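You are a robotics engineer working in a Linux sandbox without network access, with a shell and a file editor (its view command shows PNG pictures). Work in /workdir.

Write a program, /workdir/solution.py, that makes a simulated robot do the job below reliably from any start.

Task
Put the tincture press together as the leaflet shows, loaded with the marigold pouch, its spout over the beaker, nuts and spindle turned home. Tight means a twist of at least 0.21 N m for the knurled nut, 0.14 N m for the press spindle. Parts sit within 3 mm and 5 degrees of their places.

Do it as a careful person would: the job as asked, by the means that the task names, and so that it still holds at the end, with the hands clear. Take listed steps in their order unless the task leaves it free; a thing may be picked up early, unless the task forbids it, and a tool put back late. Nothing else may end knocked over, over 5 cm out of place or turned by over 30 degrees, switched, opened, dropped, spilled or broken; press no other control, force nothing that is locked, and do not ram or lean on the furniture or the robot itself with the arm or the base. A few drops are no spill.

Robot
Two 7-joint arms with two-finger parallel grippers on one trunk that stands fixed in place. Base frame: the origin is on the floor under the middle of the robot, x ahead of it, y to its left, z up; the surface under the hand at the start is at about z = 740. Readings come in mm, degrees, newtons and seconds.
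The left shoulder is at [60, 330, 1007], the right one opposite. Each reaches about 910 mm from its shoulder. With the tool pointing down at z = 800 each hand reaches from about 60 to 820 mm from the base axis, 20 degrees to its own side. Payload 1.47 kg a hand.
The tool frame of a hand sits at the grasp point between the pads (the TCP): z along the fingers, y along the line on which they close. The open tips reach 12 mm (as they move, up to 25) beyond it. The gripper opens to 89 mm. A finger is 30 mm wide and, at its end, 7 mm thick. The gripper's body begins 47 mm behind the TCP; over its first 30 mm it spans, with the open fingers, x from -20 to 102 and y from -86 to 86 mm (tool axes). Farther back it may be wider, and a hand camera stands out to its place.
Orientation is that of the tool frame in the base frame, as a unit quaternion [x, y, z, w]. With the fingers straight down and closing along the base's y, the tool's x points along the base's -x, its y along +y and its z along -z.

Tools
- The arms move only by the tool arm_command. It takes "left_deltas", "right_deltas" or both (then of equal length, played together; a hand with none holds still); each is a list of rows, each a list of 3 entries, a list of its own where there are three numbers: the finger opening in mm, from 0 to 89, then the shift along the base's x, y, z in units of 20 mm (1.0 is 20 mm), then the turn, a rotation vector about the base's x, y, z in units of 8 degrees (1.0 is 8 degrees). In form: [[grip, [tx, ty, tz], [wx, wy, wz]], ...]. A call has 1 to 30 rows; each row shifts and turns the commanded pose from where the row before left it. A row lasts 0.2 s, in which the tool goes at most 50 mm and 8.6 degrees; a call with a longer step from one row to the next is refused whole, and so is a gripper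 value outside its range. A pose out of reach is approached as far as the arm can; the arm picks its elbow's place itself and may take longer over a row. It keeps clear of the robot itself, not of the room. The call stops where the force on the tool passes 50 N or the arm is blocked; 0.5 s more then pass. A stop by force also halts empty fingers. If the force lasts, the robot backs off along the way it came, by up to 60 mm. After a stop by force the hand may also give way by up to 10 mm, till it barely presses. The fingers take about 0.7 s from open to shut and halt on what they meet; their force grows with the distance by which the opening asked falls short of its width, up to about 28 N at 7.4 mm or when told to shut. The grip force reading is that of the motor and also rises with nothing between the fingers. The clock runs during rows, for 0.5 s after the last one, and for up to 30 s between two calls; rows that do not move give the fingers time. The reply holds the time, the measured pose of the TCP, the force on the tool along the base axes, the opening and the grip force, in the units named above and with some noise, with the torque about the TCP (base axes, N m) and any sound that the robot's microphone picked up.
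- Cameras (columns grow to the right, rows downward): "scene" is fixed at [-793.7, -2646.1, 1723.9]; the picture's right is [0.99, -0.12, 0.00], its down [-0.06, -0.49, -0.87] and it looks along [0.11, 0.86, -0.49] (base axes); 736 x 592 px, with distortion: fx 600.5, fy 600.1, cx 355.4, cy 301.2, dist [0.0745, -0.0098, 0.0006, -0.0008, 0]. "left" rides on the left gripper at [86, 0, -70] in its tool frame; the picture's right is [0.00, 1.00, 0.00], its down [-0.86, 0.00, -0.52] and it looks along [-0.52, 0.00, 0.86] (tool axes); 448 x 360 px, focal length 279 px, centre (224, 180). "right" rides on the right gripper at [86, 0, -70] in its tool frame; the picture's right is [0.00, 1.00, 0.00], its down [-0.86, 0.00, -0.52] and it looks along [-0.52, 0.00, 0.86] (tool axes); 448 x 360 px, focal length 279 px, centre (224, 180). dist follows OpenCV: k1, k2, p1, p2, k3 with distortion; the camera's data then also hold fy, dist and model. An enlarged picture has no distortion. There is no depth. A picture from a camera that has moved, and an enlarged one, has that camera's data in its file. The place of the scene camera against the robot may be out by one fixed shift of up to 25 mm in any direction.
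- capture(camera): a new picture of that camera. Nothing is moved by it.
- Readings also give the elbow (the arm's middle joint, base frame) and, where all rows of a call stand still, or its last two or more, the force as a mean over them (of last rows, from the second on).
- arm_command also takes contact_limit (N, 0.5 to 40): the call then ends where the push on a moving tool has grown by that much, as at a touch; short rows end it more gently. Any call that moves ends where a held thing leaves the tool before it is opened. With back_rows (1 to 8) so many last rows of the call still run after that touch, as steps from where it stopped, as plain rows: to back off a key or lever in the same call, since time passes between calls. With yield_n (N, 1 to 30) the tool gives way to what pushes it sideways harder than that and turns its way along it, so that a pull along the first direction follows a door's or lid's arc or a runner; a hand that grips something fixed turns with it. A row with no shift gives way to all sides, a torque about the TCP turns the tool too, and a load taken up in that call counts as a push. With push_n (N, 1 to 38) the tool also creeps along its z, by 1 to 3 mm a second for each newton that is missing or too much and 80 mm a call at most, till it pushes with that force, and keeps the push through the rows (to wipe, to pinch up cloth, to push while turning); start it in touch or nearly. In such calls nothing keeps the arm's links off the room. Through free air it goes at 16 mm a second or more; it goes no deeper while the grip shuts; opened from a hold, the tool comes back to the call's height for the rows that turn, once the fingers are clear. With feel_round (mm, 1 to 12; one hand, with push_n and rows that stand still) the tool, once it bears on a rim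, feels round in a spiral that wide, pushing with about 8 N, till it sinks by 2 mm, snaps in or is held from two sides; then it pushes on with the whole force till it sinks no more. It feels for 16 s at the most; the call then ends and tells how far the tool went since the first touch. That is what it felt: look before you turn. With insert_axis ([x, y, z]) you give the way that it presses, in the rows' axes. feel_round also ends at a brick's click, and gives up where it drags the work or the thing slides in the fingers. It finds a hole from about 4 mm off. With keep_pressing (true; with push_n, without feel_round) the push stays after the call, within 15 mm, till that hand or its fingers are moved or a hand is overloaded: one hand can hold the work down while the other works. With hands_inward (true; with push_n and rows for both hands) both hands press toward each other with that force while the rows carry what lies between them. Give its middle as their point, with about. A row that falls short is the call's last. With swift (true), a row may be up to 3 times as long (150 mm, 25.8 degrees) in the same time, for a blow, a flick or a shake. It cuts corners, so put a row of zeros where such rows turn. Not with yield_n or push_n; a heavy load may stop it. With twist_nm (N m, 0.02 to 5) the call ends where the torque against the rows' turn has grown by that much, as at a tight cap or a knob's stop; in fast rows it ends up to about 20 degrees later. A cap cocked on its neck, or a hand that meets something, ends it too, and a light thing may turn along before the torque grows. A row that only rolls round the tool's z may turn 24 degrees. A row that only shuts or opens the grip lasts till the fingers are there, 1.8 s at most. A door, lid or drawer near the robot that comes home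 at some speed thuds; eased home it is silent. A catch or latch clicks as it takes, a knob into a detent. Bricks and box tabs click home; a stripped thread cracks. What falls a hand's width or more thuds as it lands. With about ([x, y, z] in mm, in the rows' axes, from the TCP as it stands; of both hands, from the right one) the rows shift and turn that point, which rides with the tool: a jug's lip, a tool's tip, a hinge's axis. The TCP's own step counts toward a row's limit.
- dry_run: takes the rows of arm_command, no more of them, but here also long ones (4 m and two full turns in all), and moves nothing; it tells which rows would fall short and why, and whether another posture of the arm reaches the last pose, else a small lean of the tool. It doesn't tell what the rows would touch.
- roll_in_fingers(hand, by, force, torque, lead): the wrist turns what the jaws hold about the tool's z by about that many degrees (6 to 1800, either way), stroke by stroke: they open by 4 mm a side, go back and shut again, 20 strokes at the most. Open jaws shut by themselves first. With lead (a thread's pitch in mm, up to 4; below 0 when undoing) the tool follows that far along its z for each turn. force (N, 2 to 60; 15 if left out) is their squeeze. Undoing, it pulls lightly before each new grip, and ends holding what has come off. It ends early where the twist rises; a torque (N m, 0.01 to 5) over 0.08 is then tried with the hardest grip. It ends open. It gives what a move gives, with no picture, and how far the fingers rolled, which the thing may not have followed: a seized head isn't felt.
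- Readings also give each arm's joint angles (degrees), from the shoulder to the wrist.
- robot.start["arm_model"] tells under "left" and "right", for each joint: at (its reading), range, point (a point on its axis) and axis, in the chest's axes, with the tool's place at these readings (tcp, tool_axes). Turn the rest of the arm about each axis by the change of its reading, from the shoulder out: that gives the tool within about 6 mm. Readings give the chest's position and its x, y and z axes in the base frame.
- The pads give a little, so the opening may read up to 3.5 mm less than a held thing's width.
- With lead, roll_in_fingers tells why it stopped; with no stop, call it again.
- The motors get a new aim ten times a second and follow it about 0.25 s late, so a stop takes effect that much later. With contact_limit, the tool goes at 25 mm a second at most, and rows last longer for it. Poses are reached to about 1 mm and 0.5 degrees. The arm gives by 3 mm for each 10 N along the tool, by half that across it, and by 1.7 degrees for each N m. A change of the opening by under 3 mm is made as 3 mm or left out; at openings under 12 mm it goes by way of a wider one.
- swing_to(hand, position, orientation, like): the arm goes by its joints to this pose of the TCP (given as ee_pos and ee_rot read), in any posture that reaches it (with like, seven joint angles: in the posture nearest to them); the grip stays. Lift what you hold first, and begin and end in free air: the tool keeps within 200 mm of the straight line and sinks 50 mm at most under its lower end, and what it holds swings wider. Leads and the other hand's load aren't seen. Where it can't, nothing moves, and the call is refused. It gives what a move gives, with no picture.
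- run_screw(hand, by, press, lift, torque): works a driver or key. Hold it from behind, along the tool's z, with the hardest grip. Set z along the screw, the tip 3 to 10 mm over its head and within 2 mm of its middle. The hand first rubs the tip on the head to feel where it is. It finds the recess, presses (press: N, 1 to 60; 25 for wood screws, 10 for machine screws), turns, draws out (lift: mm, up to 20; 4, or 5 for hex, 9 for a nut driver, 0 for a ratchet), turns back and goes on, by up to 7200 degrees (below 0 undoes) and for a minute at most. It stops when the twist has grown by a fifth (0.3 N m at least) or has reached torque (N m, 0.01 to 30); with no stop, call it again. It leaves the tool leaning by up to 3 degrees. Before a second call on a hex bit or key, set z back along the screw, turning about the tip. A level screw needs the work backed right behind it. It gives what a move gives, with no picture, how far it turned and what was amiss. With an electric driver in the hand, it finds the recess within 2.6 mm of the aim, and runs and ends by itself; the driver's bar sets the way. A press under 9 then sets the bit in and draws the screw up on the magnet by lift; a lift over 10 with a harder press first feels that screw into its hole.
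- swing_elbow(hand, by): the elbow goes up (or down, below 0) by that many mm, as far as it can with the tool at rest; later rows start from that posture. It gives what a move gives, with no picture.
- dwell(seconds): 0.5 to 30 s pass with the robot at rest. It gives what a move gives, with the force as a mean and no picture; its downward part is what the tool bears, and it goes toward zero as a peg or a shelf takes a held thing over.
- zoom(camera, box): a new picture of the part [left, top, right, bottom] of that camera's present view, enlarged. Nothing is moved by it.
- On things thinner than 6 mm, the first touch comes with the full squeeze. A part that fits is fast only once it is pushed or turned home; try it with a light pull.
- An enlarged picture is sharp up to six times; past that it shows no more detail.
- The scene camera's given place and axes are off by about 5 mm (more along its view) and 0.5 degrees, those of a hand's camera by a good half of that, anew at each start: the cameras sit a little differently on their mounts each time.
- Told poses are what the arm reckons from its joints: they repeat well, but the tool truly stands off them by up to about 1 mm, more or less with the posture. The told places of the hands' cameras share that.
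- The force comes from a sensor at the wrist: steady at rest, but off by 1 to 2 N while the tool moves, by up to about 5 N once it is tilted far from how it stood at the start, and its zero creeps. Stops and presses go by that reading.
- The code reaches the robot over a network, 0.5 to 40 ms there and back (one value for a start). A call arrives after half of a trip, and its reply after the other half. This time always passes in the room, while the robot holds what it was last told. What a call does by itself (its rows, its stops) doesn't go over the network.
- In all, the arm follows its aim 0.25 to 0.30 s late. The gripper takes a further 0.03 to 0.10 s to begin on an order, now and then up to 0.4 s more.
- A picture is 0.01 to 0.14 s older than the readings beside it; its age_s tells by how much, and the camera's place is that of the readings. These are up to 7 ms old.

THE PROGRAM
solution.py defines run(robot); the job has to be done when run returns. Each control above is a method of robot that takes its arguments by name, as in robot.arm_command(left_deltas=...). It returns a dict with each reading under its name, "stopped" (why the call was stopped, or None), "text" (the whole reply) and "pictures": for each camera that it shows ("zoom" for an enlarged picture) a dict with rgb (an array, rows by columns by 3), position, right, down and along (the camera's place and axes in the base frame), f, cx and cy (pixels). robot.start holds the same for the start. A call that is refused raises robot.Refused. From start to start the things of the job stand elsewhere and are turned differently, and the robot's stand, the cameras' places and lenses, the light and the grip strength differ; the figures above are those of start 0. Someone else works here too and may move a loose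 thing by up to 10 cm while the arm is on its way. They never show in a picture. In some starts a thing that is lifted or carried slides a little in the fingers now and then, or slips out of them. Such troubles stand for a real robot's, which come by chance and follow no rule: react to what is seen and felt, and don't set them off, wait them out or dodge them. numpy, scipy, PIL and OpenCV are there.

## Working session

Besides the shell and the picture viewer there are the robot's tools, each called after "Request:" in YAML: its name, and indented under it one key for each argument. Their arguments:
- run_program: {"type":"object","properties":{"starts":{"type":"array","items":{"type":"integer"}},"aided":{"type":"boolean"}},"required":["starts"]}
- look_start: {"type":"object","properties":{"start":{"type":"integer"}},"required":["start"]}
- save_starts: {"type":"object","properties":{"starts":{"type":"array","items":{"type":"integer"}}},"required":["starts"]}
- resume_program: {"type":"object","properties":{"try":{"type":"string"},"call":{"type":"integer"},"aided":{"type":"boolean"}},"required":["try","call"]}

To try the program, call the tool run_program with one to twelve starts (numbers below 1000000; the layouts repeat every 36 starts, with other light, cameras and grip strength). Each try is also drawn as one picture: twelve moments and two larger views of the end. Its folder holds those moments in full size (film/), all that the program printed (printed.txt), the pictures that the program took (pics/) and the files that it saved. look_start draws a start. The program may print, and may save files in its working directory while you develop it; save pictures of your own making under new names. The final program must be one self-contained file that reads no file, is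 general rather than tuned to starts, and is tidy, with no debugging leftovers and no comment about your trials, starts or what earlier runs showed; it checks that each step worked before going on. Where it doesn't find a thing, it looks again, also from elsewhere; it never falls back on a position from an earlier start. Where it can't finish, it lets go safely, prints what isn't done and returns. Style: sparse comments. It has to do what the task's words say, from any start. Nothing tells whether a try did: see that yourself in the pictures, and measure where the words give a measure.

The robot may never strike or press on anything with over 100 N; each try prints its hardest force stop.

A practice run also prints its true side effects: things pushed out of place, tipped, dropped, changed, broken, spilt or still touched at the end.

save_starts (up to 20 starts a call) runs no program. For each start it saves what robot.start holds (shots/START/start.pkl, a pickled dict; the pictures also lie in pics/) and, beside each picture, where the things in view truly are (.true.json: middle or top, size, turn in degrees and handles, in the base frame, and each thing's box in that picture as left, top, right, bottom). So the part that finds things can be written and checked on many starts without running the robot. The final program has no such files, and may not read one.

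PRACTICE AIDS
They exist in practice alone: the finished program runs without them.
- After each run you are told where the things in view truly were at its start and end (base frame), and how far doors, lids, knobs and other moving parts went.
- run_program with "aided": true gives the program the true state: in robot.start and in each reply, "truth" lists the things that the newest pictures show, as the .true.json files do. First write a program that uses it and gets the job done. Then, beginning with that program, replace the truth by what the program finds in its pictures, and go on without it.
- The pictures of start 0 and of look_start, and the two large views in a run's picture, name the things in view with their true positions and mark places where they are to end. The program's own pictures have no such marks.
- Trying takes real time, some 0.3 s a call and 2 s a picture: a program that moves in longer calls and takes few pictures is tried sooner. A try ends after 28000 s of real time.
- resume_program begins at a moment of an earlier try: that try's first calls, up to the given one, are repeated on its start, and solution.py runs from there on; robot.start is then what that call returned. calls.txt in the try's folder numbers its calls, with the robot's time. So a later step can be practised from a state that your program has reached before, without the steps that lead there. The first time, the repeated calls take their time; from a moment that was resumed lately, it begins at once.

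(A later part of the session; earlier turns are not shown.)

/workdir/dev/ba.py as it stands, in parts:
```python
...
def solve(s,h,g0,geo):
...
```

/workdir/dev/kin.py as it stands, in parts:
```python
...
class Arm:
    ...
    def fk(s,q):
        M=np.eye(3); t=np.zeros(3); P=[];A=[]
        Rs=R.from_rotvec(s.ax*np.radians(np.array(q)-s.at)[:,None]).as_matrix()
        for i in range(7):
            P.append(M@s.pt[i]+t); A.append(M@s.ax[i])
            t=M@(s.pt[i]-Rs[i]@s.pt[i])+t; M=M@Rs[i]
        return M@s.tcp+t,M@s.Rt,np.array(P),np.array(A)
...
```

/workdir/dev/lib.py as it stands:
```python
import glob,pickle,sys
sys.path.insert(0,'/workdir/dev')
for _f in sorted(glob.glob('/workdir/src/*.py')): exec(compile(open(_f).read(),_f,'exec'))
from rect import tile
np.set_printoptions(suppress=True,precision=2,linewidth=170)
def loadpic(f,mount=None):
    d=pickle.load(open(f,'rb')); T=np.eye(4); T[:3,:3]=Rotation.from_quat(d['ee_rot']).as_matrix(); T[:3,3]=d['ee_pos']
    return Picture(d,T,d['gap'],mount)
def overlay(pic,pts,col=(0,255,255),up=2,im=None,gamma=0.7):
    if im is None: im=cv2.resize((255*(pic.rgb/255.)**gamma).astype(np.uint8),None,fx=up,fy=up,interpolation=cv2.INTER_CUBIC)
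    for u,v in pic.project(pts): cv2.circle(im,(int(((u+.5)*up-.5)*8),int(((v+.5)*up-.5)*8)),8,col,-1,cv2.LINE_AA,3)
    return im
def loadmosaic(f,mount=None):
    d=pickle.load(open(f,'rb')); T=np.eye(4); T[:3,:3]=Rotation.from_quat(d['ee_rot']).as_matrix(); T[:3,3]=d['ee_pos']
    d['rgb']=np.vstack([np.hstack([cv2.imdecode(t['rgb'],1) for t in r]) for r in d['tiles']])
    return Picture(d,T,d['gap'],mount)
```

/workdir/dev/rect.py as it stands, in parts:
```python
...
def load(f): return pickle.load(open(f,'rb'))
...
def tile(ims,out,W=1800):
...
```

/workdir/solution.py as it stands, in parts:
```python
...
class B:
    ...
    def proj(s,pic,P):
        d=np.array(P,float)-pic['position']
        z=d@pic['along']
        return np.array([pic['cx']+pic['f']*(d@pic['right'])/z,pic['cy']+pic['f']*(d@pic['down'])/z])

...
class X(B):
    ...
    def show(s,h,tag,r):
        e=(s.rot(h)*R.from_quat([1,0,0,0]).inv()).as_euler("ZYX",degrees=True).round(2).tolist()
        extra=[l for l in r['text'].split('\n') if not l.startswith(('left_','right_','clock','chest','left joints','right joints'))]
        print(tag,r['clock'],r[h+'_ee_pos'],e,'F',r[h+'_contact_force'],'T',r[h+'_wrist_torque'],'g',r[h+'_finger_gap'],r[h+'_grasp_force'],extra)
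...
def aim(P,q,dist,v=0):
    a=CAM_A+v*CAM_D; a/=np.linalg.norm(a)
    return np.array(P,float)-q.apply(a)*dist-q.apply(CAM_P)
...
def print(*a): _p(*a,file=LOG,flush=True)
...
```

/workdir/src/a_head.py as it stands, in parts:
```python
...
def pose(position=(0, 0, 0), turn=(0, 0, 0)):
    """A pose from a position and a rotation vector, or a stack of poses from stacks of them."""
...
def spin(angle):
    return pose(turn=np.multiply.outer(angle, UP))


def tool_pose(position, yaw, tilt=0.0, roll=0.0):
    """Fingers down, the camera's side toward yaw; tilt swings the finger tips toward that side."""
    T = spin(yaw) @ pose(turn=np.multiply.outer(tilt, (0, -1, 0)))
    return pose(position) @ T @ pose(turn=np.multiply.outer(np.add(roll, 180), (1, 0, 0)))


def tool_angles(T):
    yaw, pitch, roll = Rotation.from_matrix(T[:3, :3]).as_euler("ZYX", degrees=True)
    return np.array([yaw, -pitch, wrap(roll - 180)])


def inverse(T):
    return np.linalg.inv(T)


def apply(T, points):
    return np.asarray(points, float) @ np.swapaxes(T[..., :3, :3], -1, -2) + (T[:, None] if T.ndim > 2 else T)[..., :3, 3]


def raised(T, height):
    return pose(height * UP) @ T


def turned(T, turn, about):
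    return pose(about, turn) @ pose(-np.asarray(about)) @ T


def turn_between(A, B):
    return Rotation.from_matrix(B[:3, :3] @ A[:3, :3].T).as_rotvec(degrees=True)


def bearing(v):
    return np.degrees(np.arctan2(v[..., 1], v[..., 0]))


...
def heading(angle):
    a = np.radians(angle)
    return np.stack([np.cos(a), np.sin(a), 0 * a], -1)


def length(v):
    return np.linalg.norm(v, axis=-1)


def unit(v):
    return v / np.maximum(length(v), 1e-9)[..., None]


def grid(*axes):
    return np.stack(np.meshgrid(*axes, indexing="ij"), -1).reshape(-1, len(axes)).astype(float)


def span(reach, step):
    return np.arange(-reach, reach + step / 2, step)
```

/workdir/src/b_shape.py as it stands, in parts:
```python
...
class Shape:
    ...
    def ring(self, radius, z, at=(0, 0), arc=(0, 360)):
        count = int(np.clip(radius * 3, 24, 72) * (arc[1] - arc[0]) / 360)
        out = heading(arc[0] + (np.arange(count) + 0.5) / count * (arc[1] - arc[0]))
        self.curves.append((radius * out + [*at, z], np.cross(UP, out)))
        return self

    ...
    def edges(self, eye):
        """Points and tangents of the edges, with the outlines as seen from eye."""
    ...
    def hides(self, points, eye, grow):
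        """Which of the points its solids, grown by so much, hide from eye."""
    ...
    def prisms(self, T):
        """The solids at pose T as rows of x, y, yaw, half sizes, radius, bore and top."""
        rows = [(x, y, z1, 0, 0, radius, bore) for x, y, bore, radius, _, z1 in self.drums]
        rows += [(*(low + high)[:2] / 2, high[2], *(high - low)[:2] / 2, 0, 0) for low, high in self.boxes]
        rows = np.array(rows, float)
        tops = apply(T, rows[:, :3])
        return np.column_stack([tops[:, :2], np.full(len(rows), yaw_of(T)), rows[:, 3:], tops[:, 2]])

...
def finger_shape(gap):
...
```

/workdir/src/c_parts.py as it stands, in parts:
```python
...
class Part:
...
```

```bash
cd /workdir && cat > src/d_see.py <<'E'
# ---------------------------------------------------------------- pictures

def sample(image, pixels):
    flat = pixels.reshape(-1, 2).astype(np.float32)
    rows = np.resize(flat, (-(-len(flat) // 1000), 1000, 2))
    values = cv2.remap(image, rows, None, cv2.INTER_LINEAR, borderMode=cv2.BORDER_REPLICATE)
    return values.reshape(len(rows) * 1000, -1)[:len(flat)].reshape(*pixels.shape[:-1], -1)


def edge_field(tone, blur):
    """Cosine and sine of twice the direction across the edge at each pixel, fading where it is faint."""
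    smooth = cv2.GaussianBlur(tone, (0, 0), blur)
    gx, gy = (cv2.Sobel(smooth, -1, *order, scale=1 / 8) for order in ((1, 0), (0, 1)))
    xx, yy, xy = (np.einsum("ijk,ijk->ij", a, b) for a, b in ((gx, gx), (gy, gy), (gx, gy)))
    field = cv2.GaussianBlur(np.dstack([xx - yy, 2 * xy, xx + yy]), (0, 0), blur)
    return field[..., :2] / (field[..., 2:] + 0.05 / (0.64 + blur ** 2))


def chroma(rgb):
    logs = np.log(rgb.astype(np.float32) + 4)
    return logs[..., ::2] - logs[..., 1:2]


class Picture:
    def __init__(self, data, arm):
        self.rgb, self.f = data["rgb"], data["f"]
        self.centre = np.array([data["cx"], data["cy"]]) - 0.5
        self.told = np.eye(4)
        self.told[:3] = np.stack([data[k] for k in ("right", "down", "along", "position")], 1)
        self.arm, self.tool, self.fingers = arm, arm.tool, finger_shape(arm.gap)
        self.fields = {}

    @functools.cached_property
    def tone(self):
        return cv2.GaussianBlur(np.sqrt(self.rgb.astype(np.float32) + 4), (0, 0), 0.8)

    @property
    def camera(self):
        return self.told @ self.arm.mount

    @property
    def eye(self):
        return self.camera[:3, 3]

    def project(self, points):
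        local = (points - self.eye) @ self.camera[:3, :3]
        return self.centre + self.f * local[..., :2] / np.maximum(local[..., 2:], 1.0)

    def lift(self, pixels, z):
        """The points at height z that these pixels show."""
        flat = (np.asarray(pixels, float) - self.centre) / self.f
        rays = np.concatenate([flat, np.ones_like(flat[..., :1])], -1) @ self.camera[:3, :3].T
        return self.eye + rays * ((z - self.eye[2]) / np.minimum(rays[..., 2:], -0.05))

    def scale(self, point):
        """Pixels to the mm at this point."""
        return self.f / max((point - self.eye) @ self.camera[:3, 2], 20.0)

    def inside(self, pixels):
        return ((pixels > 4) & (pixels < np.array(self.rgb.shape[1::-1]) - 5)).all(-1)

    def shows(self, points, parts=()):
        """Which of the points lie in view and behind neither a finger nor one of the parts."""
        seen = self.inside(self.project(points))
        for shape, place, grow in [(self.fingers, self.tool, 0.8), *((p.shape, p.place, -0.4) for p in parts)]:
            if seen.any():
                back = inverse(place)
                seen[seen] = ~shape.hides(apply(back, points[seen]), apply(back, self.eye), grow)
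        return seen

    def edges_of(self, parts, others=()):
        points, tangents = [], []
        for part in parts:
            p, t = part.shape.edges(apply(inverse(part.place), self.eye))
            points.append(apply(part.place, p))
            tangents.append(t @ part.place[:3, :3].T)
        points, tangents = np.vstack(points), np.vstack(tangents)
        seen = self.shows(points, [*parts, *(other for other in others if other not in parts)])
        return points[seen], tangents[seen]

    def normals(self, points, tangents):
        along = unit(self.project(points + 0.2 * tangents) - self.project(points))
        return np.stack([-along[..., 1], along[..., 0]], -1)

    def support(self, points, tangents, blur):
        """For each edge point, from -1 to 1, how well an edge of the picture runs within about blur mm of it."""
        blur = float(np.clip(np.round(blur * self.scale(points.reshape(-1, 3).mean(0))), 0.6, 12))
        if blur not in self.fields:
            self.fields[blur] = edge_field(self.tone, blur)
        field, (x, y) = sample(self.fields[blur], self.project(points)), np.moveaxis(self.normals(points, tangents), -1, 0)
        return field[..., 0] * (x * x - y * y) + field[..., 1] * 2 * x * y

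    def find_edges(self, pixels, normals, reach):
        """The strongest edge within reach pixels along each normal: its offset and its strength."""
        step = max(0.5, reach / 16)
        offsets = span(reach + 2 * step, step)
        along = np.stack([normals[:, 1], -normals[:, 0]], 1)
        probes = pixels[:, None] + offsets[:, None] * normals[:, None]
        profile = sum(sample(self.tone, probes + k * along[:, None]) for k in (-1.5, 0, 1.5)) / 3
        slope = length(profile[:, 2:] - profile[:, :-2]) / (2 * step)
        before, here, after = slope[:, :-2], slope[:, 1:-1], slope[:, 2:]
        peak = (here >= before) & (here > after)
        offsets = offsets[2:-2]
        best = np.argmax(peak * np.sqrt(here) * np.exp(-0.5 * (offsets / (0.7 * reach)) ** 2), 1)
        a, b, c = (v[np.arange(len(best)), best] for v in (before, here, after))
        shift = np.clip(0.5 * (a - c) / np.minimum(a - 2 * b + c, -1e-6), -0.5, 0.5)
        return offsets[best] + shift * step, np.where(peak.any(1), b, 0.0)


def adjust(model, spread, reaches):
    """Finds the small change that lays a model's edges on those of the pictures.

    model(change) gives a list of (picture, place, tangents), where place(change) gives the edge points; spread is
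    how large each entry of the change is expected to be; reaches are the search widths in mm, one for each round.
    Returns the change and the share of the edge points that agree with it.
    """
    spread = np.array(spread, float)
    change = np.zeros(len(spread))
    free = np.flatnonzero(spread)
    agree = 0.0
    for reach in reaches:
        found = []
        for picture, place, tangents in model(change):
            if len(tangents) < 6:
                continue
            points = place(change)
            pixels, normals = picture.project(points), picture.normals(points, tangents)
            scale = picture.scale(points.mean(0))
            width = max(reach * scale, 2.0)
            offset, strength = picture.find_edges(pixels, normals, width)
            moved = [picture.project(place(change + 0.02 * np.eye(len(change))[k])) - pixels for k in free]
            slope = np.stack([(m * normals).sum(1) for m in moved], 1) / 0.02 / scale
            clear = strength ** 2 / (strength ** 2 + 0.12 ** 2)
            found.append((offset / scale, slope, clear, clear / (1 + len(points) / 60), np.full(len(points), width / scale)))
        if not found:
            return change, 0.0
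        miss, slope, clear, weight, size = (np.concatenate(column) for column in zip(*found))
        step = np.zeros(len(free))
        for narrowing in (0.8, 0.5, 0.35, 0.25):
            w = weight / (1 + ((miss - slope @ step) / (narrowing * size)) ** 2) ** 2 / (0.6 * size) ** 2
            normal = slope.T @ (slope * w[:, None]) + np.diag(spread[free] ** -2.0)
            step = np.linalg.solve(normal, slope.T @ (w * miss) - change[free] / spread[free] ** 2)
        change[free] += step
        agree = float(np.mean((np.abs(miss - slope @ step) < 0.55 * size) & (clear > 0.3)))
    return change, agree


def refine(parts, pictures, others, spread, reaches=(2, 1.2, 0.7, 0.5), frame=None):
    """Moves the parts as one body, by shifts and turns in frame, till they fit the pictures; returns how well."""
    frame = parts[0].place if frame is None else frame
    starts = [inverse(frame) @ part.place for part in parts]

    def move(change):
        there = frame @ pose(change[:3], change[3:])
        for part, start in zip(parts, starts):
            part.place = there @ start
        return there

    def model(change):
        back = inverse(move(change))
        for picture in pictures:
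            points, tangents = picture.edges_of(parts, others)
            yield picture, lambda c, home=apply(back, points): apply(frame @ pose(c[:3], c[3:]), home), tangents

    change, agree = adjust(model, spread, reaches)
    move(change)
    return agree


def rate(parts, pictures, others, motions, blur):
    """How well the pictures bear out the parts' edges after each of these motions."""
    total, count = np.zeros(len(motions)), 10
    for picture in pictures:
        points, tangents = picture.edges_of(parts, others)
        if len(points):
            thin = 1 + len(points) * len(motions) // 150000
            turn = np.swapaxes(motions[:, :3, :3], 1, 2)
            total += thin * picture.support(apply(motions, points[::thin]), tangents[::thin] @ turn, blur).sum(1)
            count += len(points)
    return total / count


def search(parts, pictures, others, changes, blur, frame=None):
    """Moves the parts by the best of these changes (shifts and turns in frame); returns its rating."""
    frame = parts[0].place if frame is None else frame
    motions = frame @ pose(changes[:, :3], changes[:, 3:]) @ inverse(frame)
    rating = rate(parts, pictures, others, motions, blur)
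    for part in parts:
        part.place = motions[rating.argmax()] @ part.place
    return rating.max()


def flat_changes(reach, step, turns=(0,)):
    return grid(span(reach, step), span(reach, step), [0], [0], [0], turns)


# ---------------------------------------------------------------- finding the parts

CELL = 1.25


def plane(low, high, z, cell):
    xs, ys = (np.arange(a, b, cell) for a, b in zip(low, high))
    return grid(xs, ys, [z]).reshape(len(xs), len(ys), 3)


def ring_kernels(radius):
    half = int(radius / CELL) + 3
    down, across = np.mgrid[-half:half + 1, -half:half + 1] * CELL
    weight, angle = np.exp(-0.5 * ((np.hypot(down, across) - radius) / 0.8) ** 2), 2 * np.arctan2(down, across)
    return [(weight * wave(angle) / weight.sum()).astype(np.float32) for wave in (np.cos, np.sin)]


def tint_miss(kind, at, picture):
    """How far the colour at this place is from the kind's, in units of its scatter."""
    radius, z = kind.probe
    points = at + z * UP + radius * heading(np.arange(0, 360, 15))
    tint = np.median(chroma(sample(picture.rgb, picture.project(points))), 0) - picture.arm.table_tint
    return length(tint - kind.tint[:2]) / kind.tint[2]


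def ring_centres(kind, picture, floor, low, high):
    """Places between low and high where the picture shows the kind's circles, with a score for each."""
    rows, columns = picture.rgb.shape[:2]
    corners = picture.lift(grid((0, columns), (0, rows)), floor + kind.rings[0][1])[:, :2]
    low, high = np.maximum(low - kind.rings[0][0], corners.min(0)), np.minimum(high + kind.rings[0][0], corners.max(0))
    if (high - low).min() < 2 * kind.rings[0][0]:
        return []
    response = 0
    for z, rings in itertools.groupby(kind.rings, key=lambda ring: ring[1]):
        points = plane(low, high, floor + z, CELL)
        pixels = picture.project(points)
        field = edge_field(sample(picture.tone, pixels), 0.6) * picture.inside(pixels)[..., None]
        kernels = [ring_kernels(radius) for radius, _ in rings]
        response += sum(cv2.filter2D(field[..., k], -1, pair[k], borderType=cv2.BORDER_CONSTANT)
                        for pair in kernels for k in (0, 1)) / len(kind.rings)
    peaks = np.argwhere((response == cv2.dilate(response, np.ones((13, 13), np.uint8))) & (response > 0.3))
    peaks = sorted(map(tuple, peaks), key=lambda peak: -response[peak])[:25]
    places = [np.array([*points[peak][:2], floor]) for peak in peaks]
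    return [(response[peak] - 0.04 * tint_miss(kind, at, picture) ** 2, at) for peak, at in zip(peaks, places)]


def crowds(kind, at, part):
    """Whether a part of this kind at that place would stand inside the other part."""
    solids = part.shape.prisms(part.place)
    solids[:, 6] = 0
    return gaps(np.array([[*at[:2], 0.0, 0.0]]), solids).min() < 0.7 * min(kind.radius, 50)


def spot(kind, pictures, others, low, high, floor=None):
    """The likeliest part of this kind between the corners low and high, and its score; (None, 0) if there is none."""
    floor = TABLE - (kind.stand if floor is None else floor) * -1
    marks = [mark for picture in pictures for mark in ring_centres(kind, picture, floor, np.array(low), np.array(high))]
    tried, best = [], (None, 0.0)
    for _, at in sorted(marks, key=lambda mark: -mark[0]):
        if len(tried) == 5:
            break
        if any(length(at - old) < 8 for old in tried) or any(crowds(kind, at, other) for other in others if other.loose):
            continue
        tried.append(at)
        part = Part(kind, pose(at))
        top = at + kind.probe[1] * UP + kind.probe[0] * heading(np.arange(0, 360, 45))
        views = [picture for picture in pictures if picture.shows(top, others).mean() > 0.7]
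        if not views:
            continue
        if kind.period:
            ratings = []
            for yaw in np.arange(0, kind.period, 3):
                part.place = pose(at, yaw * UP)
                ratings.append(rate([part], views[:3], [], np.eye(4)[None], 1.5)[0])
            part.place = pose(at, 3 * np.argmax(ratings) * UP)
        refine([part], views, others, (3, 3, 0, 0, 0, 3 * bool(kind.period)), (3, 2, 1.2))
        score = rate([part], views, others, np.eye(4)[None], 0.6)[0]
        score -= 0.02 * np.median([tint_miss(kind, part.at, view) for view in views]) ** 2
        if score > best[1]:
            best = part, score
    return best


E
cat > src/e_arm.py <<'E'
# ---------------------------------------------------------------- the arms

class Arm:
    def __init__(self, robot, hand):
        self.robot, self.hand = robot, hand
        self.side = 1 if hand == "left" else -1
        self.shoulder = np.add(robot.start["chest position"], robot.start["arm_model"][hand]["point"][1])
        self.mount, self.table_tint = np.eye(4), np.zeros(2)
        self.opening, self.load, self.grasp, self.rest = 89.0, None, None, None
        self.read(robot.start)
        self.aim = self.tool

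    def read(self, reply):
        self.tool = pose(reply[self.hand + "_ee_pos"], Rotation.from_quat(reply[self.hand + "_ee_rot"]).as_rotvec(degrees=True))
        self.force = np.array(reply[self.hand + "_contact_force"])
        self.torque = np.array(reply[self.hand + "_wrist_torque"])
        self.gap, self.stopped = reply[self.hand + "_finger_gap"], reply["stopped"]
        if self.load:
            self.load.place = self.tool @ self.grasp

    def play(self, poses, **options):
        """Commands these poses one after the other; False if the arm stopped on the way."""
        rows, aims = [], [self.aim]
        stride = 3 if options.get("swift") else 1
        for T in poses:
            shift, turn = T[:3, 3] - aims[-1][:3, 3], turn_between(aims[-1], T)
            count = int(max(length(shift) / 48, length(turn) / 8.4) / stride) + 1
            for _ in range(count):
                rows.append([self.opening, (shift / count / 20).tolist(), (turn / count / 8).tolist()])
                aims.append(pose(shift / count) @ turned(aims[-1], turn / count, aims[-1][:3, 3]))
        for first in range(0, len(rows), 30):
            self.read(self.robot.arm_command(**{self.hand + "_deltas": rows[first:first + 30]}, **options))
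            if self.stopped:
                self.aim = self.tool
                if "line" in self.stopped:
                    way = unit(aims[-1][:3, 3] - aims[0][:3, 3])
                    self.aim = pose(way * (way @ (self.tool[:3, 3] - aims[0][:3, 3]))) @ aims[0]
                return False
        self.aim = aims[-1]
        return True

    def grip(self, opening):
        self.opening = float(np.clip(opening, 0, 89))
        self.play([self.aim])

    def swing(self, T):
        """Goes to T by the joints, into the plain elbow-up posture."""
        like = [float(bearing(T[:3, 3] - self.shoulder)), -30, 0, 110, 0, 50, 0]
        orientation = Rotation.from_matrix(T[:3, :3]).as_quat().tolist()
        self.read(self.robot.swing_to(hand=self.hand, position=T[:3, 3].tolist(), orientation=orientation, like=like))
        self.aim = self.tool

    def posture(self, tools):
        """For each pose the room left to the joints' limits (about in mm, below 0 out of reach), the wrist and the elbow."""
        tcp, z = tools[:, :3, 3], tools[:, :3, 2]
        out = unit((tcp - 247 * z - self.shoulder) * (1, 1, 0))
        forearm = out
        for _ in range(4):
            bend = unit(forearm - z * (forearm * z).sum(1)[:, None])
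            bend *= np.sign((bend * (out + z[:, 2:] * 0 + UP * (z * out).sum(1)[:, None])).sum(1))[:, None]
            wrist = tcp - 247 * z - 76 * bend
            far = length(wrist - self.shoulder)
            line = (wrist - self.shoulder) / far[:, None]
            under = unit(line * line[:, 2:] - UP)
            corner = np.arccos(np.clip((far ** 2 + 351.2 ** 2 - 297.7 ** 2) / (2 * 351.2 * far), -1, 1))[:, None]
            forearm = np.cos(corner + 0.222) * line + np.sin(corner + 0.222) * under
        elbow = wrist - 351.2 * (np.cos(corner) * line + np.sin(corner) * under)
        pitch = np.degrees(np.arctan2((forearm * bend).sum(1), (forearm * z).sum(1)))
        roll = np.degrees(np.arccos(np.clip((bend * tools[:, :3, 0]).sum(1), -1, 1)))
        room = np.min([644 - far, far - 205, 3 * (pitch - 16), 3 * (160 - roll)], 0)
        return room, wrist, elbow

    def capture(self):
        return Picture(self.robot.capture(camera=self.hand)["pictures"][self.hand], self)

    def zoom(self, box):
        return Picture(self.robot.zoom(camera=self.hand, box=[float(v) for v in box])["pictures"]["zoom"], self)

    def close_up(self, points):
        """An enlarged picture that holds these points."""
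        camera = self.tool @ CAMERA @ self.mount
        local = apply(inverse(camera), points)
        pixels = FRAME / 2 + FOCAL * local[:, :2] / np.maximum(local[:, 2:], 20)
        low, high = np.clip([pixels.min(0), pixels.max(0)], 0, FRAME)
        size = FRAME * np.clip(((high - low + 10) / FRAME).max(), 1 / 6, 1)
        corner = np.clip((low + high - size) / 2, 0, FRAME - size)
        return self.zoom([*corner, *(corner + size)]) if size[0] < FRAME[0] else self.capture()

    def overview(self):
        """The whole view at twice the size, pieced together from four enlarged quarters of equal exposure."""
        whole = self.capture()
        width, height = FRAME // 2
        quarters = [[self.zoom([u, v, u + width, v + height]).rgb for u in (0, width)] for v in (0, height)]
        for row, v in zip(quarters, (0, height)):
            for k, u in enumerate((0, width)):
                row[k] = row[k] * (whole.rgb[v:v + height, u:u + width].mean((0, 1)) / row[k].mean((0, 1)))
        whole.rgb = np.clip(np.vstack([np.hstack(row) for row in quarters]), 0, 255).astype(np.uint8)
        whole.f, whole.centre = 2 * whole.f, 2 * whole.centre + 0.5
        return whole


FRAME, FOCAL = np.array([448, 360]), 279.0
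CAMERA = pose((86, 0, -70), (0, -31.1, 0)) @ spin(90)


E
cat > dev/hook.py <<'E'
# ---- development hooks
import pickle as _pk, time as _tm
_LOG = open('log.txt', 'w'); _T0 = _tm.time(); _CLOCK = [0.0]; _N = [0]
np.set_printoptions(suppress=True, precision=2, linewidth=200)
def log(*a):
    print(f'[{_N[0]} {_CLOCK[0]:.0f}s rt{_tm.time() - _T0:.0f}]', *[round(float(x), 2) if isinstance(x, (float, np.floating)) else x for x in a], file=_LOG, flush=True)
class Spy:
    def __init__(s, robot): s.robot = robot; s.start = robot.start; s.Refused = robot.Refused; s.truth = robot.start.get('truth'); s.last = robot.start
    def __getattr__(s, name):
        def call(**kw):
            r = getattr(s.robot, name)(**kw); _N[0] += 1
            if 'clock' in r: _CLOCK[0] = r['clock']
            if r.get('truth'): s.truth = r['truth']
            if 'left_elbow' in r: s.last = r
            if 'out of reach' in r['text']: log('REACH', [l for l in r['text'].split('\n') if 'out of reach' in l])
            if r.get('stopped') and 'as much as was asked' not in r['stopped']: log('STOP', r['stopped'][:110])
            for l in r['text'].split('\n'):
                if 'sound' in l or 'heard' in l or 'microphone' in l: log('SOUND', l)
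            return r
        return call
def keep(p, tag):
    _pk.dump(dict(png=cv2.imencode('.png', p.rgb)[1], f=p.f, centre=p.centre, told=p.told, tool=p.tool, gap=p.gap0, hand=p.arm.hand,
                  mount=p.arm.mount, tint=p.arm.table_tint), open(f'{tag}.pkl', 'wb'))
_pinit = Picture.__init__
def _pi(s, data, arm): _pinit(s, data, arm); s.gap0 = arm.gap
Picture.__init__ = _pi
E
cat > dev/collect.py <<'E'
def run(robot):
    robot = Spy(robot)
    arms = [Arm(robot, h) for h in ('left', 'right')]
    for arm in arms:
        arm.play([raised(arm.aim, max(0, 1100 - arm.aim[2, 3]))])
        arm.swing(tool_pose((410, 390 * arm.side, 1130), 0, 31))
    axis = None
    for arm in arms:
        for g in (15, 45, 89):
            arm.grip(g)
            for k, box in enumerate([[0, 206, 192, 360], [256, 206, 448, 360]] if g == 89 else [[114, 183, 334, 360]]):
                keep(arm.zoom(box), f'{arm.hand}_f{g}{k}')
        for k, (x, y) in enumerate(((410, 390), (690, 390), (690, 130), (410, 130))):
            arm.play([tool_pose((x, y * arm.side, 1130), 0, 31)]); keep(arm.overview(), f'{arm.hand}_s{k}')
            log(arm.hand, arm.tool[:3, 3], robot.last[arm.hand + '_joint angles'], robot.last[arm.hand + '_elbow'], arm.posture(arm.tool[None]))
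            for t in robot.truth or []:
                if t['name'] == 'press spindle': axis = np.array([t['centre'][0] - 30, t['centre'][1] + 300, 740.])
                if t['name'] == 'press base' and axis is None: axis = np.array([t['centre'][0] + 32, t['centre'][1], 740.])
        out = bearing(axis - arm.shoulder)
        for k, rel in enumerate((-60, 60, 0)):
            for back in range(0, 200, 10):
                T = tool_pose(axis * (1, 1, 0) + 1120 * UP - 38 * heading(out + rel) - (20 + back) * heading(out), out + rel, 31)
                if arm.posture(T[None])[0][0] > 5: break
            a, b = tool_angles(arm.aim), tool_angles(T)
            arm.play([tool_pose(arm.aim[:3, 3] + s * (T[:3, 3] - arm.aim[:3, 3]), *(a + s * (b - a))) for s in np.linspace(0, 1, 16)[1:]])
            log(arm.hand, back, arm.tool[:3, 3], robot.last[arm.hand + '_joint angles'], robot.last[arm.hand + '_elbow'], arm.posture(arm.tool[None]))
            keep(arm.close_up(axis + grid((-120, 56), (-104, 104), [14])), f'{arm.hand}_v{k}0')
            for j, (x, y) in enumerate(RODS):
                keep(arm.close_up(axis + grid((-12, 12), (y - 12, y + 12), (170, 212))), f'{arm.hand}_v{k}{j + 1}')
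        arm.play([tool_pose((330, 420 * arm.side, 1130), 0, 20)])
    log('done')
E
cat > dev/build.sh <<'E'
#!/bin/bash
# build.sh FILE...: sources + hooks + given dev files; build.sh final: tidy program
cd /workdir
if [ "$1" = final ]; then cat src/*.py | grep -v '# DEV$' > solution.py
else cat src/*.py dev/hook.py "$@" > solution.py; fi
python -m py_compile solution.py && wc -l solution.py
E
chmod +x dev/build.sh; dev/build.sh dev/collect.py; python - <<'E'
import sys; sys.path.insert(0,'/workdir/dev')
from lib import *
p=pickle.load(open('/workdir/runs/013_start4/left_v0.pkl','rb'))
T=pose(p['ee_pos'],Rotation.from_quat(p['ee_rot']).as_rotvec(degrees=True)); C=np.eye(4); C[:3]=np.stack([p[k] for k in ("right", "down", "along", "position")], 1)
np.set_printoptions(precision=4)
print(inverse(T)@C,CAMERA, tool_pose((1,2,3),30,20),tool_angles(tool_pose((1,2,3),30,20,5)),tool_pose((1,2,3),[1,2],[3,4]).shape)
E
```

```text
773 solution.py
[[ -0.0015  -0.8567  -0.5159  86.3313]
 [  1.      -0.0011  -0.0012   0.0625]
 [  0.0004  -0.5159   0.8566 -70.9377]
 [  0.       0.       0.       1.    ]] [[  0.      -0.8563  -0.5165  86.    ]
 [  1.       0.       0.       0.    ]
 [  0.      -0.5165   0.8563 -70.    ]
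 [  0.       0.       0.       1.    ]] [[ 0.8138  0.5     0.2962  1.    ]
 [ 0.4698 -0.866   0.171   2.    ]
 [ 0.342   0.     -0.9397  3.    ]
 [ 0.      0.      0.      1.    ]] [30. 20.  5.] (2, 4, 4)
```

```bash
cd /workdir && python - <<'E'
import sys; sys.path.insert(0,'/workdir/dev')
from lib import *
import glob
for f in sorted(glob.glob('/workdir/runs/013_start4/left_*.pkl'))+sorted(glob.glob('/workdir/runs/013_start24/right_*.pkl'))[:6]:
    p=pickle.load(open(f,'rb'))
    T=pose(p['ee_pos'],Rotation.from_quat(p['ee_rot']).as_rotvec(degrees=True)); C=np.eye(4); C[:3]=np.stack([p[k] for k in ("right", "down", "along", "position")], 1)
    D=inverse(T)@C; print(f[-22:],D[:3,3],turn_between(CAMERA,D))
E
sed -i 's/^    axis = None/    axis = None; log(list(robot.zoom(camera="left", box=[0,0,100,100])), list(robot.capture(camera="left")))/' dev/collect.py; dev/build.sh dev/collect.py
```

```text
13_start4/left_f15.pkl [ 86.32  -0.02 -71.23] [ 0.    0.17 -0.03]
13_start4/left_f50.pkl [ 86.32  -0.02 -71.23] [ 0.    0.18 -0.03]
3_start4/left_f89a.pkl [ 86.55   0.06 -71.18] [0.02 0.05 0.11]
3_start4/left_f89b.pkl [ 86.55   0.06 -71.18] [0.02 0.05 0.11]
013_start4/left_v0.pkl [ 86.33   0.06 -70.94] [0.02 0.04 0.09]
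013_start4/left_v1.pkl [ 86.28   0.09 -71.19] [0.06 0.19 0.03]
013_start4/left_v2.pkl [ 86.4    0.6  -71.22] [ 0.13 -0.08  0.04]
013_start4/left_v3.pkl [ 86.3   -0.14 -71.04] [-0.18 -0.02 -0.08]
013_start4/left_v4.pkl [ 86.43   0.15 -71.15] [ 0.01 -0.08  0.03]
013_start4/left_v5.pkl [ 85.88  -0.24 -71.23] [-0.12 -0.02  0.06]
013_start4/left_v6.pkl [ 86.04  -0.28 -71.32] [-0.12 -0.15 -0.01]
013_start4/left_v7.pkl [ 86.86   0.36 -71.08] [0.12 0.05 0.11]
_start24/right_f15.pkl [ 85.94  -0.8  -69.57] [-0.02  0.03  0.11]
_start24/right_f50.pkl [ 85.94  -0.8  -69.57] [-0.01  0.03  0.1 ]
start24/right_f89a.pkl [ 85.94  -0.8  -69.57] [-0.02  0.03  0.11]
start24/right_f89b.pkl [ 85.94  -0.8  -69.57] [-0.02  0.03  0.11]
3_start24/right_v0.pkl [ 85.96  -0.75 -69.59] [-0.02  0.06  0.  ]
3_start24/right_v1.pkl [ 86.64  -0.13 -69.43] [-0.09 -0.07  0.02]
773 solution.py
```

Request:
run_program:
  starts: [7]
  aided: true

```text
start 7: the program ran to its end; ended at 61 s after 94 calls; force stops 0; side effects: none; picture: runs/022_start7/film.png
truly, at the start (base frame, mm): small beaker middle [485.0, 33.0, 759.0], turned -168.0 degrees; juice pan middle [560.0, 304.0, 750.0], turned 67.0 degrees; drain plate middle [495.0, 107.0, 746.0], turned 96.0 degrees; press basket middle [718.0, 136.0, 771.0], turned -39.0 degrees; marigold pouch middle [757.0, 328.0, 761.0], turned -173.0 degrees; pressing plate middle [813.0, 211.0, 752.0], turned 15.0 degrees; spacer tube middle [738.0, -205.0, 804.0], turned -90.0 degrees; spacer tube middle [738.0, -260.0, 804.0], turned -90.0 degrees; crossbar middle [634.0, -267.0, 752.0], turned 96.0 degrees; handwheel middle [732.0, -472.0, 750.0], turned 50.0 degrees; knurled nut middle [793.0, -114.0, 748.0], turned 72.0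 degrees; knurled nut middle [475.0, -176.0, 748.0], turned -23.0 degrees; press spindle middle [738.0, -330.0, 802.0], turned -90.0 degrees
truly, at the end (base frame, mm): small beaker middle [485.0, 33.0, 759.0], turned -168.0 degrees; juice pan middle [560.0, 304.0, 750.0], turned 67.0 degrees; drain plate middle [495.0, 107.0, 746.0], turned 96.0 degrees; press basket middle [718.0, 136.0, 771.0], turned -39.0 degrees; marigold pouch middle [757.0, 328.0, 761.0], turned -173.0 degrees; spacer tube middle [738.0, -205.0, 804.0], turned -90.0 degrees; spacer tube middle [738.0, -260.0, 804.0], turned -90.0 degrees; crossbar middle [634.0, -267.0, 752.0], turned 96.0 degrees; handwheel middle [732.0, -472.0, 750.0], turned 50.0 degrees; knurled nut middle [793.0, -114.0, 748.0], turned 72.0 degrees; knurled nut middle [475.0, -176.0, 748.0], turned -23.0 degrees; press spindle middle [738.0, -330.0, 802.0], turned -90.0 degrees
```

```bash
cd /workdir && cat runs/022_start7/log.txt | cut -c1-330; cat >> dev/lib.py <<'E'
class FakeArm:
    def __init__(s,hand='left'): s.hand=hand; s.mount=np.eye(4); s.table_tint=np.zeros(2); s.tool=np.eye(4); s.gap=89
def kept(f,arm=None):
    d=pickle.load(open(f,'rb'))
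    if arm is None: arm=FakeArm(d['hand']); arm.mount=d['mount']; arm.table_tint=d['tint']
    arm.tool=d['tool']; arm.gap=d['gap']; t=d['told']
    p=Picture(dict(rgb=cv2.imdecode(d['png'],1),f=d['f'],cx=d['centre'][0]+.5,cy=d['centre'][1]+.5,right=t[:3,0],down=t[:3,1],along=t[:3,2],position=t[:3,3]),arm)
    p.gap0=d['gap']; p.extra=d.get('extra'); return p
E
cat > /tmp/v.py <<'E'
import sys; sys.path.insert(0,'/workdir/dev')
from lib import *
R='/workdir/runs/022_start7/'
ims=[cv2.resize(kept(R+n+'.pkl').rgb,None,fx=.5,fy=.5,interpolation=cv2.INTER_AREA) for n in 'left_s1 left_s2 right_s2 right_s1 left_s0 left_s3 right_s3 right_s0'.split()]
ims+=[kept(R+n+'.pkl').rgb for n in 'left_v00 left_v01 left_v02 left_v10'.split()]
tile(ims,'/tmp/m.png',1820)
E
python /tmp/v.py
```

```text
[6 10s rt6] ['stopped', 'text', '3.60 times; it has an f, cx and cy of its own', 'truth', 'pictures'] ['stopped', 'text', 'taken', 'truth', 'pictures']
[19 14s rt11] left [ 410.6  389.5 1130.1] [24.9, -53.8, -23.6, 139.4, -24.8, 61.3, 11.5] [-120.0, 437.1, 1218.9] (array([123.33]), array([[ 220.75,  367.99, 1304.11]]), array([[-115.91,  288.43, 1243.54]]))
[25 17s rt14] left [ 690.1  390.3 1130.9] [39.0, 11.2, -50.4, 92.8, 16.8, 49.9, -15.7] [154.9, 304.8, 1288.1] (array([97.29]), array([[ 498.1 ,  378.36, 1303.46]]), array([[ 149.24,  339.85, 1290.84]]))
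[31 19s rt16] left [ 690.2  129.6 1130.3] [57.9, 19.4, -46.0, 83.5, 6.0, 52.8, 15.2] [162.2, 238.0, 1271.0] (array([82.08]), array([[ 504.46,  162.07, 1307.02]]), array([[ 177.12,  285.75, 1277.09]]))
[37 22s rt19] left [ 411.2  129.7 1129.7] [70.2, -36.7, -21.4, 129.0, -39.2, 68.6, 60.0] [32.2, 464.2, 1271.1] (array([131.85]), array([[ 238.82,  184.08, 1314.4 ]]), array([[ -31.97,  405.05, 1280.01]]))
[38 25s rt21] left 30 [ 664.7   32.1 1119.5] [167.7, -52.7, -105.3, 47.6, -27.6, 85.8, -51.7] [307.2, 332.1, 1174.2] (array([9.77]), array([[ 590.6 ,  178.07, 1319.46]]), array([[ 270.02,  269.86, 1209.23]]))
[42 28s rt24] REACH ['left hand out of reach, approached as far as the arm can: row 13 (row 13: joint 1 at its end (1 is at the shoulder); short by 4.0 mm and 4.0 degrees)']
[42 28s rt24] left 30 [ 638.4  -14.2 1120. ] [175.4, -49.5, -93.2, 66.0, -81.0, 93.9, 71.5] [288.0, 295.9, 1195.2] (array([48.81]), array([[ 465.11,   15.81, 1309.35]]), array([[ 191.03,  228.38, 1254.24]]))
[46 32s rt26] left 0 [ 664.4   10.4 1120.5] [156.9, -64.0, -75.4, 72.8, -72.1, 79.4, 8.0] [317.1, 383.8, 1147.0] (array([65.65]), array([[ 515.29,  124.19, 1298.28]]), array([[ 196.79,  268.16, 1264.08]]))
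[63 40s rt33] right [ 410.1 -390.  1130. ] [-32.2, -48.9, 11.8, 139.7, 23.1, 60.7, -28.4] [-93.0, -220.9, 1237.9] (array([123.33]), array([[ 219.96, -368.91, 1303.74]]), array([[-116.17, -287.15, 1243.12]]))
[69 42s rt36] right [ 691.5 -389.7 1130.4] [-33.3, 8.9, 29.5, 92.8, -2.1, 48.6, -4.3] [150.1, -358.0, 1289.1] (array([98.14]), array([[ 499.93, -378.66, 1303.5 ]]), array([[ 151.11, -340.08, 1290.24]]))
[75 44s rt39] right [ 690.8 -130.2 1130.5] [-9.2, 17.8, 36.7, 82.3, -27.1, 56.4, 33.3] [193.2, -319.9, 1272.9] (array([81.91]), array([[ 504.97, -162.98, 1307.08]]), array([[ 177.38, -285.94, 1277.01]]))
[81 47s rt41] right [ 410.8 -129.5 1130.3] [-3.2, -41.1, 29.9, 131.5, 7.8, 56.8, 22.6] [-97.0, -295.0, 1257.9] (array([131.99]), array([[ 238.75, -184.5 , 1315.12]]), array([[ -32.25, -405.09, 1279.9 ]]))
[82 50s rt43] right 0 [ 659.9  -16.3 1120.5] [19.1, 44.8, 48.3, 42.5, -63.6, 97.8, 80.0] [266.0, -217.1, 1189.9] (array([7.37]), array([[ 498.12,    9.32, 1320.39]]), array([[ 235.94, -193.73, 1204.74]]))
[86 54s rt46] right 0 [ 687.3  -75.7 1119.7] [-15.7, 58.2, 86.3, 44.5, -40.2, 89.8, -48.4] [315.8, -347.2, 1158.1] (array([7.18]), array([[ 602.93, -215.98, 1319.67]]), array([[ 278.39, -284.14, 1204.05]]))
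[90 58s rt49] right 0 [ 655.1  -52.8 1120.7] [-33.8, 35.4, 82.0, 86.0, -48.1, 60.2, 26.0] [235.2, -384.2, 1241.9] (array([96.15]), array([[ 480.76, -134.12, 1293.26]]), array([[ 162.52, -282.27, 1282.38]]))
[94 61s rt51] done
```

View /tmp/m.png

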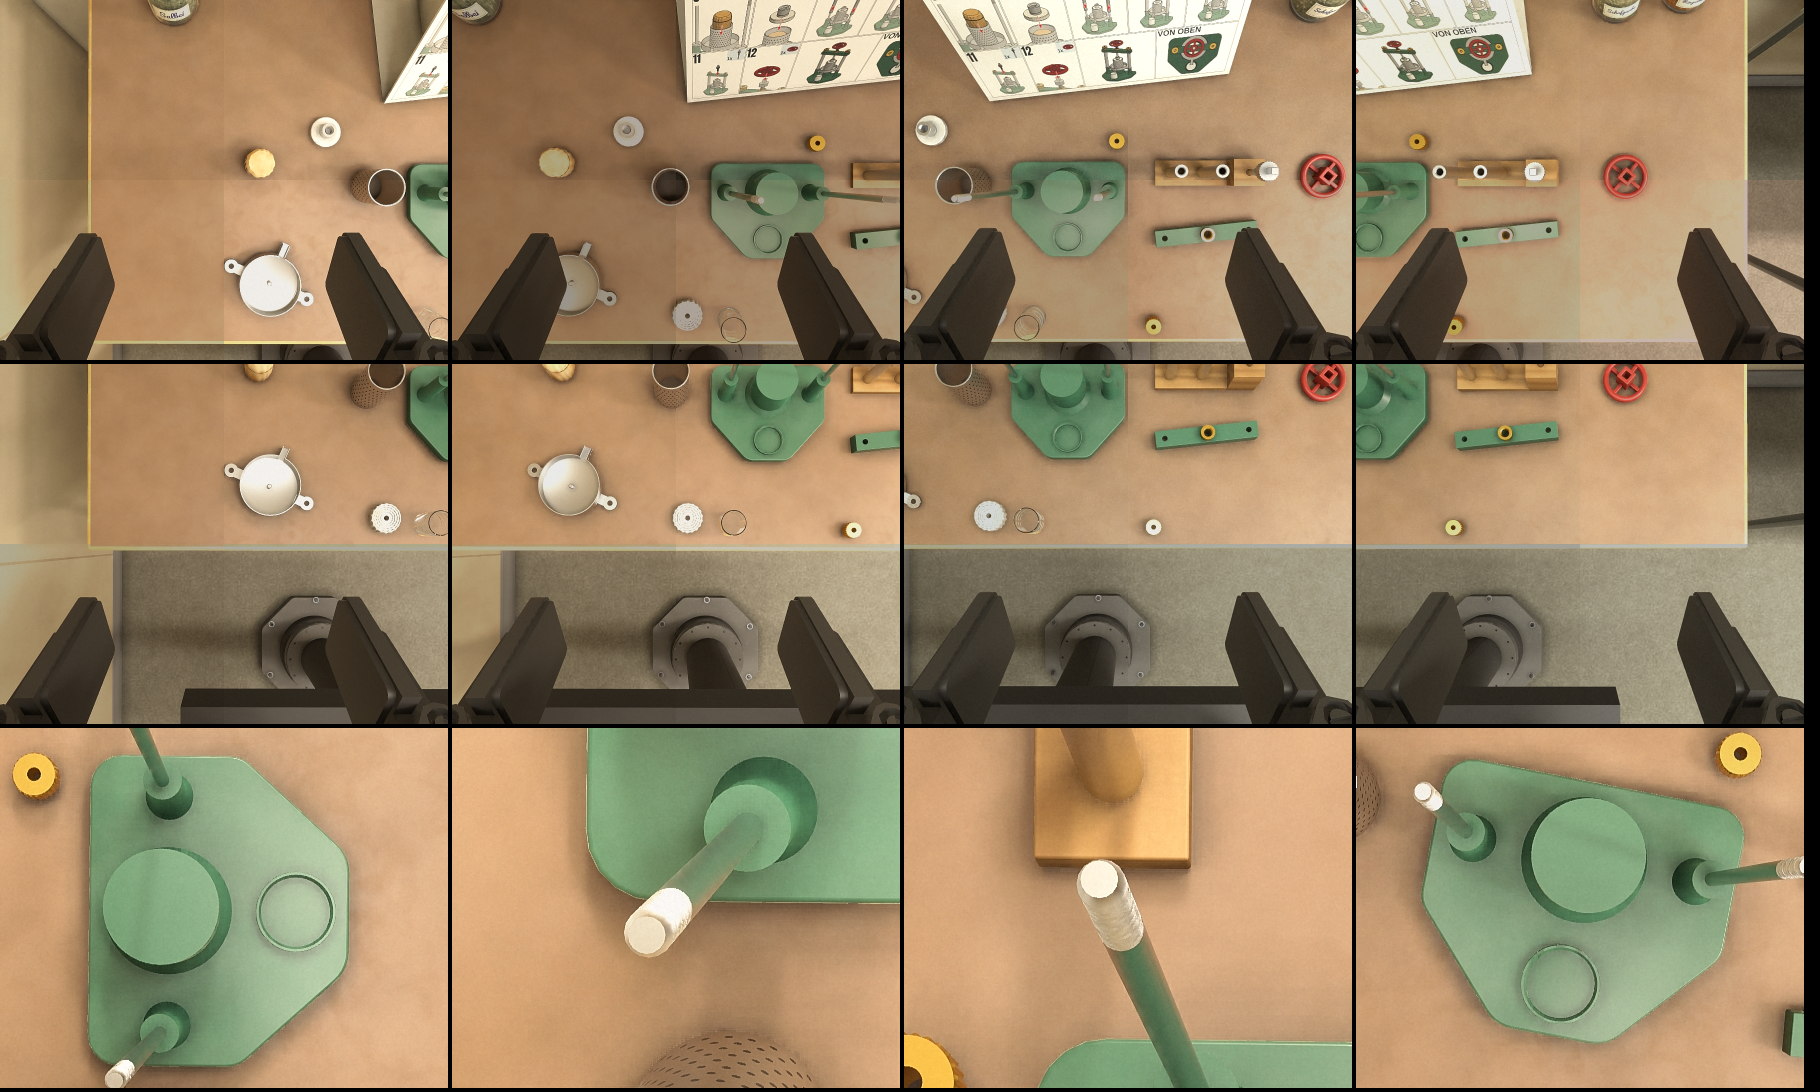

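```bash
cd /workdir && head -4 runs/021_start2/log.txt | cut -c1-100; python - <<'E'
import pickle,sys
sys.path.insert(0,'dev')
import numpy as np
np.set_printoptions(suppress=True,precision=2)
from kin import Arm
d=pickle.load(open('shots/7/start.pkl','rb'))
print(d['left_joint angles'],d['right_joint angles'])
for h in('left','right'):
    t,M,P,A=Arm(d,h).fk(np.zeros(7)); print(h,t,M.ravel(),P-P[0],A,sep='\n')
E
cat > dev/t1.py <<'E'
def run(robot):
    robot = Spy(robot)
    arms = [Arm(robot, h) for h in ('left', 'right')]
    def show(arm, tag):
        r, w, e = arm.posture(arm.tool[None])
        log(arm.hand, tag, arm.tool[:3, 3].round(), tool_angles(arm.tool).round(), robot.last[arm.hand + '_joint angles'], (np.array(robot.last[arm.hand + '_elbow']) - e[0]).round(), r.round())
    def glide(arm, T):
        a, b = tool_angles(arm.aim), tool_angles(T)
        arm.play([tool_pose(arm.aim[:3, 3] + s * (T[:3, 3] - arm.aim[:3, 3]), *(a + s * (b - a))) for s in np.linspace(0, 1, 12)[1:]])
    for arm in arms:
        arm.play([raised(arm.aim, max(0, 1100 - arm.aim[2, 3]))])
        T = tool_pose((410, 390 * arm.side, 1130), 0, 31)
        arm.read(robot.swing_to(hand=arm.hand, position=T[:3, 3].tolist(), orientation=Rotation.from_matrix(T[:3, :3]).as_quat().tolist(), like=[-9.7, -50, 0, 139, 0, 60, 10])); arm.aim = arm.tool
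        show(arm, 'swing')
    for arm in arms:
        s = arm.side
        for rep in range(2):
            for k, (x, y, z, yaw, tilt) in enumerate([(690, 390, 1130, 0, 31), (690, 130, 1130, 0, 31), (410, 130, 1130, 0, 31), (665, 32, 1120, -86, 31), (638, -14, 1120, 34, 31),
                                           (500, 300, 1000, 100, 0), (650, 20, 1000, -60, 15), (330, 250, 1000, -130, 0), (600, 50, 1000, 50, 0), (760, 330, 1000, 20, 20), (410, 390, 1130, 0, 31)]):
                glide(arm, tool_pose((x, y * s, z), yaw * s, tilt)); show(arm, k)
                if rep:
                    try:
                        r = robot.swing_elbow(hand=arm.hand, by=200); arm.read(r); show(arm, '  up')
                    except Exception as e: log(e)
E
dev/build.sh dev/t1.py
```

```text
1798817831.404606
[31.9, -53.9, -13.0, 141.5, -23.8, 63.7, 26.6] 4.8
[31.8, -54.1, -12.8, 141.6, -24.0, 63.7, 27.0] 9.2
[(837.2, 672.0, 540.0, (360, 448, 3)), (836.8, 224.0, 539.8, (360, 448, 3)), (837.2, -224.0, 540.0, 
[33.6, -7.3, 7.2, 102.9, 0.9, 84.4, -139.3] [-59.2, -36.3, 46.4, 127.9, 25.8, 80.0, 156.1]
left
[ -41.22  330.   1889.27]
[-1.  0. -0. -0. -1. -0. -0. -0.  1.]
[[   0.      0.      0.  ]
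 [   0.      0.      0.  ]
 [  -0.08    0.01  292.99]
 [  52.44   -0.02  292.96]
 [ -25.16   -0.01  635.51]
 [ -25.16   -0.01  635.51]
 [-101.16    0.01  732.47]]
[[ 0.  0. -1.]
 [-0.  1.  0.]
 [ 0.  0. -1.]
 [ 0.  1.  0.]
 [ 0.  0. -1.]
 [-0.  1.  0.]
 [ 0.  0. -1.]]
right
[ -41.02 -330.13 1889.33]
[-1.  0.  0. -0. -1. -0.  0. -0.  1.]
[[   0.      0.      0.  ]
 [   0.      0.      0.  ]
 [   0.02    0.02  293.02]
 [  52.5     0.02  292.98]
 [ -25.     -0.03  635.5 ]
 [ -25.     -0.03  635.5 ]
 [-100.98   -0.03  732.53]]
[[ 0.  0.  1.]
 [ 0.  1.  0.]
 [-0. -0.  1.]
 [ 0.  1.  0.]
 [ 0. -0.  1.]
 [-0.  1.  0.]
 [ 0. -0.  1.]]
766 solution.py
```

Request:
run_program:
  starts: [7]

```text
start 7: the program ran to its end; ended at 190 s after 70 calls; force stops 0; side effects: none; picture: runs/023_start7/film.png
truly, at the start (base frame, mm): small beaker middle [485.0, 33.0, 759.0], turned -168.0 degrees; juice pan middle [560.0, 304.0, 750.0], turned 67.0 degrees; drain plate middle [495.0, 107.0, 746.0], turned 96.0 degrees; press basket middle [718.0, 136.0, 771.0], turned -39.0 degrees; marigold pouch middle [757.0, 328.0, 761.0], turned -173.0 degrees; pressing plate middle [813.0, 211.0, 752.0], turned 15.0 degrees; spacer tube middle [738.0, -205.0, 804.0], turned -90.0 degrees; spacer tube middle [738.0, -260.0, 804.0], turned -90.0 degrees; crossbar middle [634.0, -267.0, 752.0], turned 96.0 degrees; handwheel middle [732.0, -472.0, 750.0], turned 50.0 degrees; knurled nut middle [793.0, -114.0, 748.0], turned 72.0 degrees; knurled nut middle [475.0, -176.0, 748.0], turned -23.0 degrees; press spindle middle [738.0, -330.0, 802.0], turned -90.0 degrees
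truly, at the end (base frame, mm): small beaker middle [485.0, 33.0, 759.0], turned -168.0 degrees; juice pan middle [560.0, 304.0, 750.0], turned 67.0 degrees; drain plate middle [495.0, 107.0, 746.0], turned 96.0 degrees; press basket middle [718.0, 136.0, 771.0], turned -39.0 degrees; marigold pouch middle [757.0, 328.0, 761.0], turned -173.0 degrees; pressing plate middle [813.0, 211.0, 752.0], turned 15.0 degrees; spacer tube middle [738.0, -205.0, 804.0], turned -90.0 degrees; spacer tube middle [738.0, -260.0, 804.0], turned -90.0 degrees; crossbar middle [634.0, -267.0, 752.0], turned 96.0 degrees; handwheel middle [732.0, -472.0, 750.0], turned 50.0 degrees; knurled nut middle [793.0, -114.0, 748.0], turned 72.0 degrees; knurled nut middle [475.0, -176.0, 748.0], turned -23.0 degrees; press spindle middle [738.0, -330.0, 802.0], turned -90.0 degrees
```

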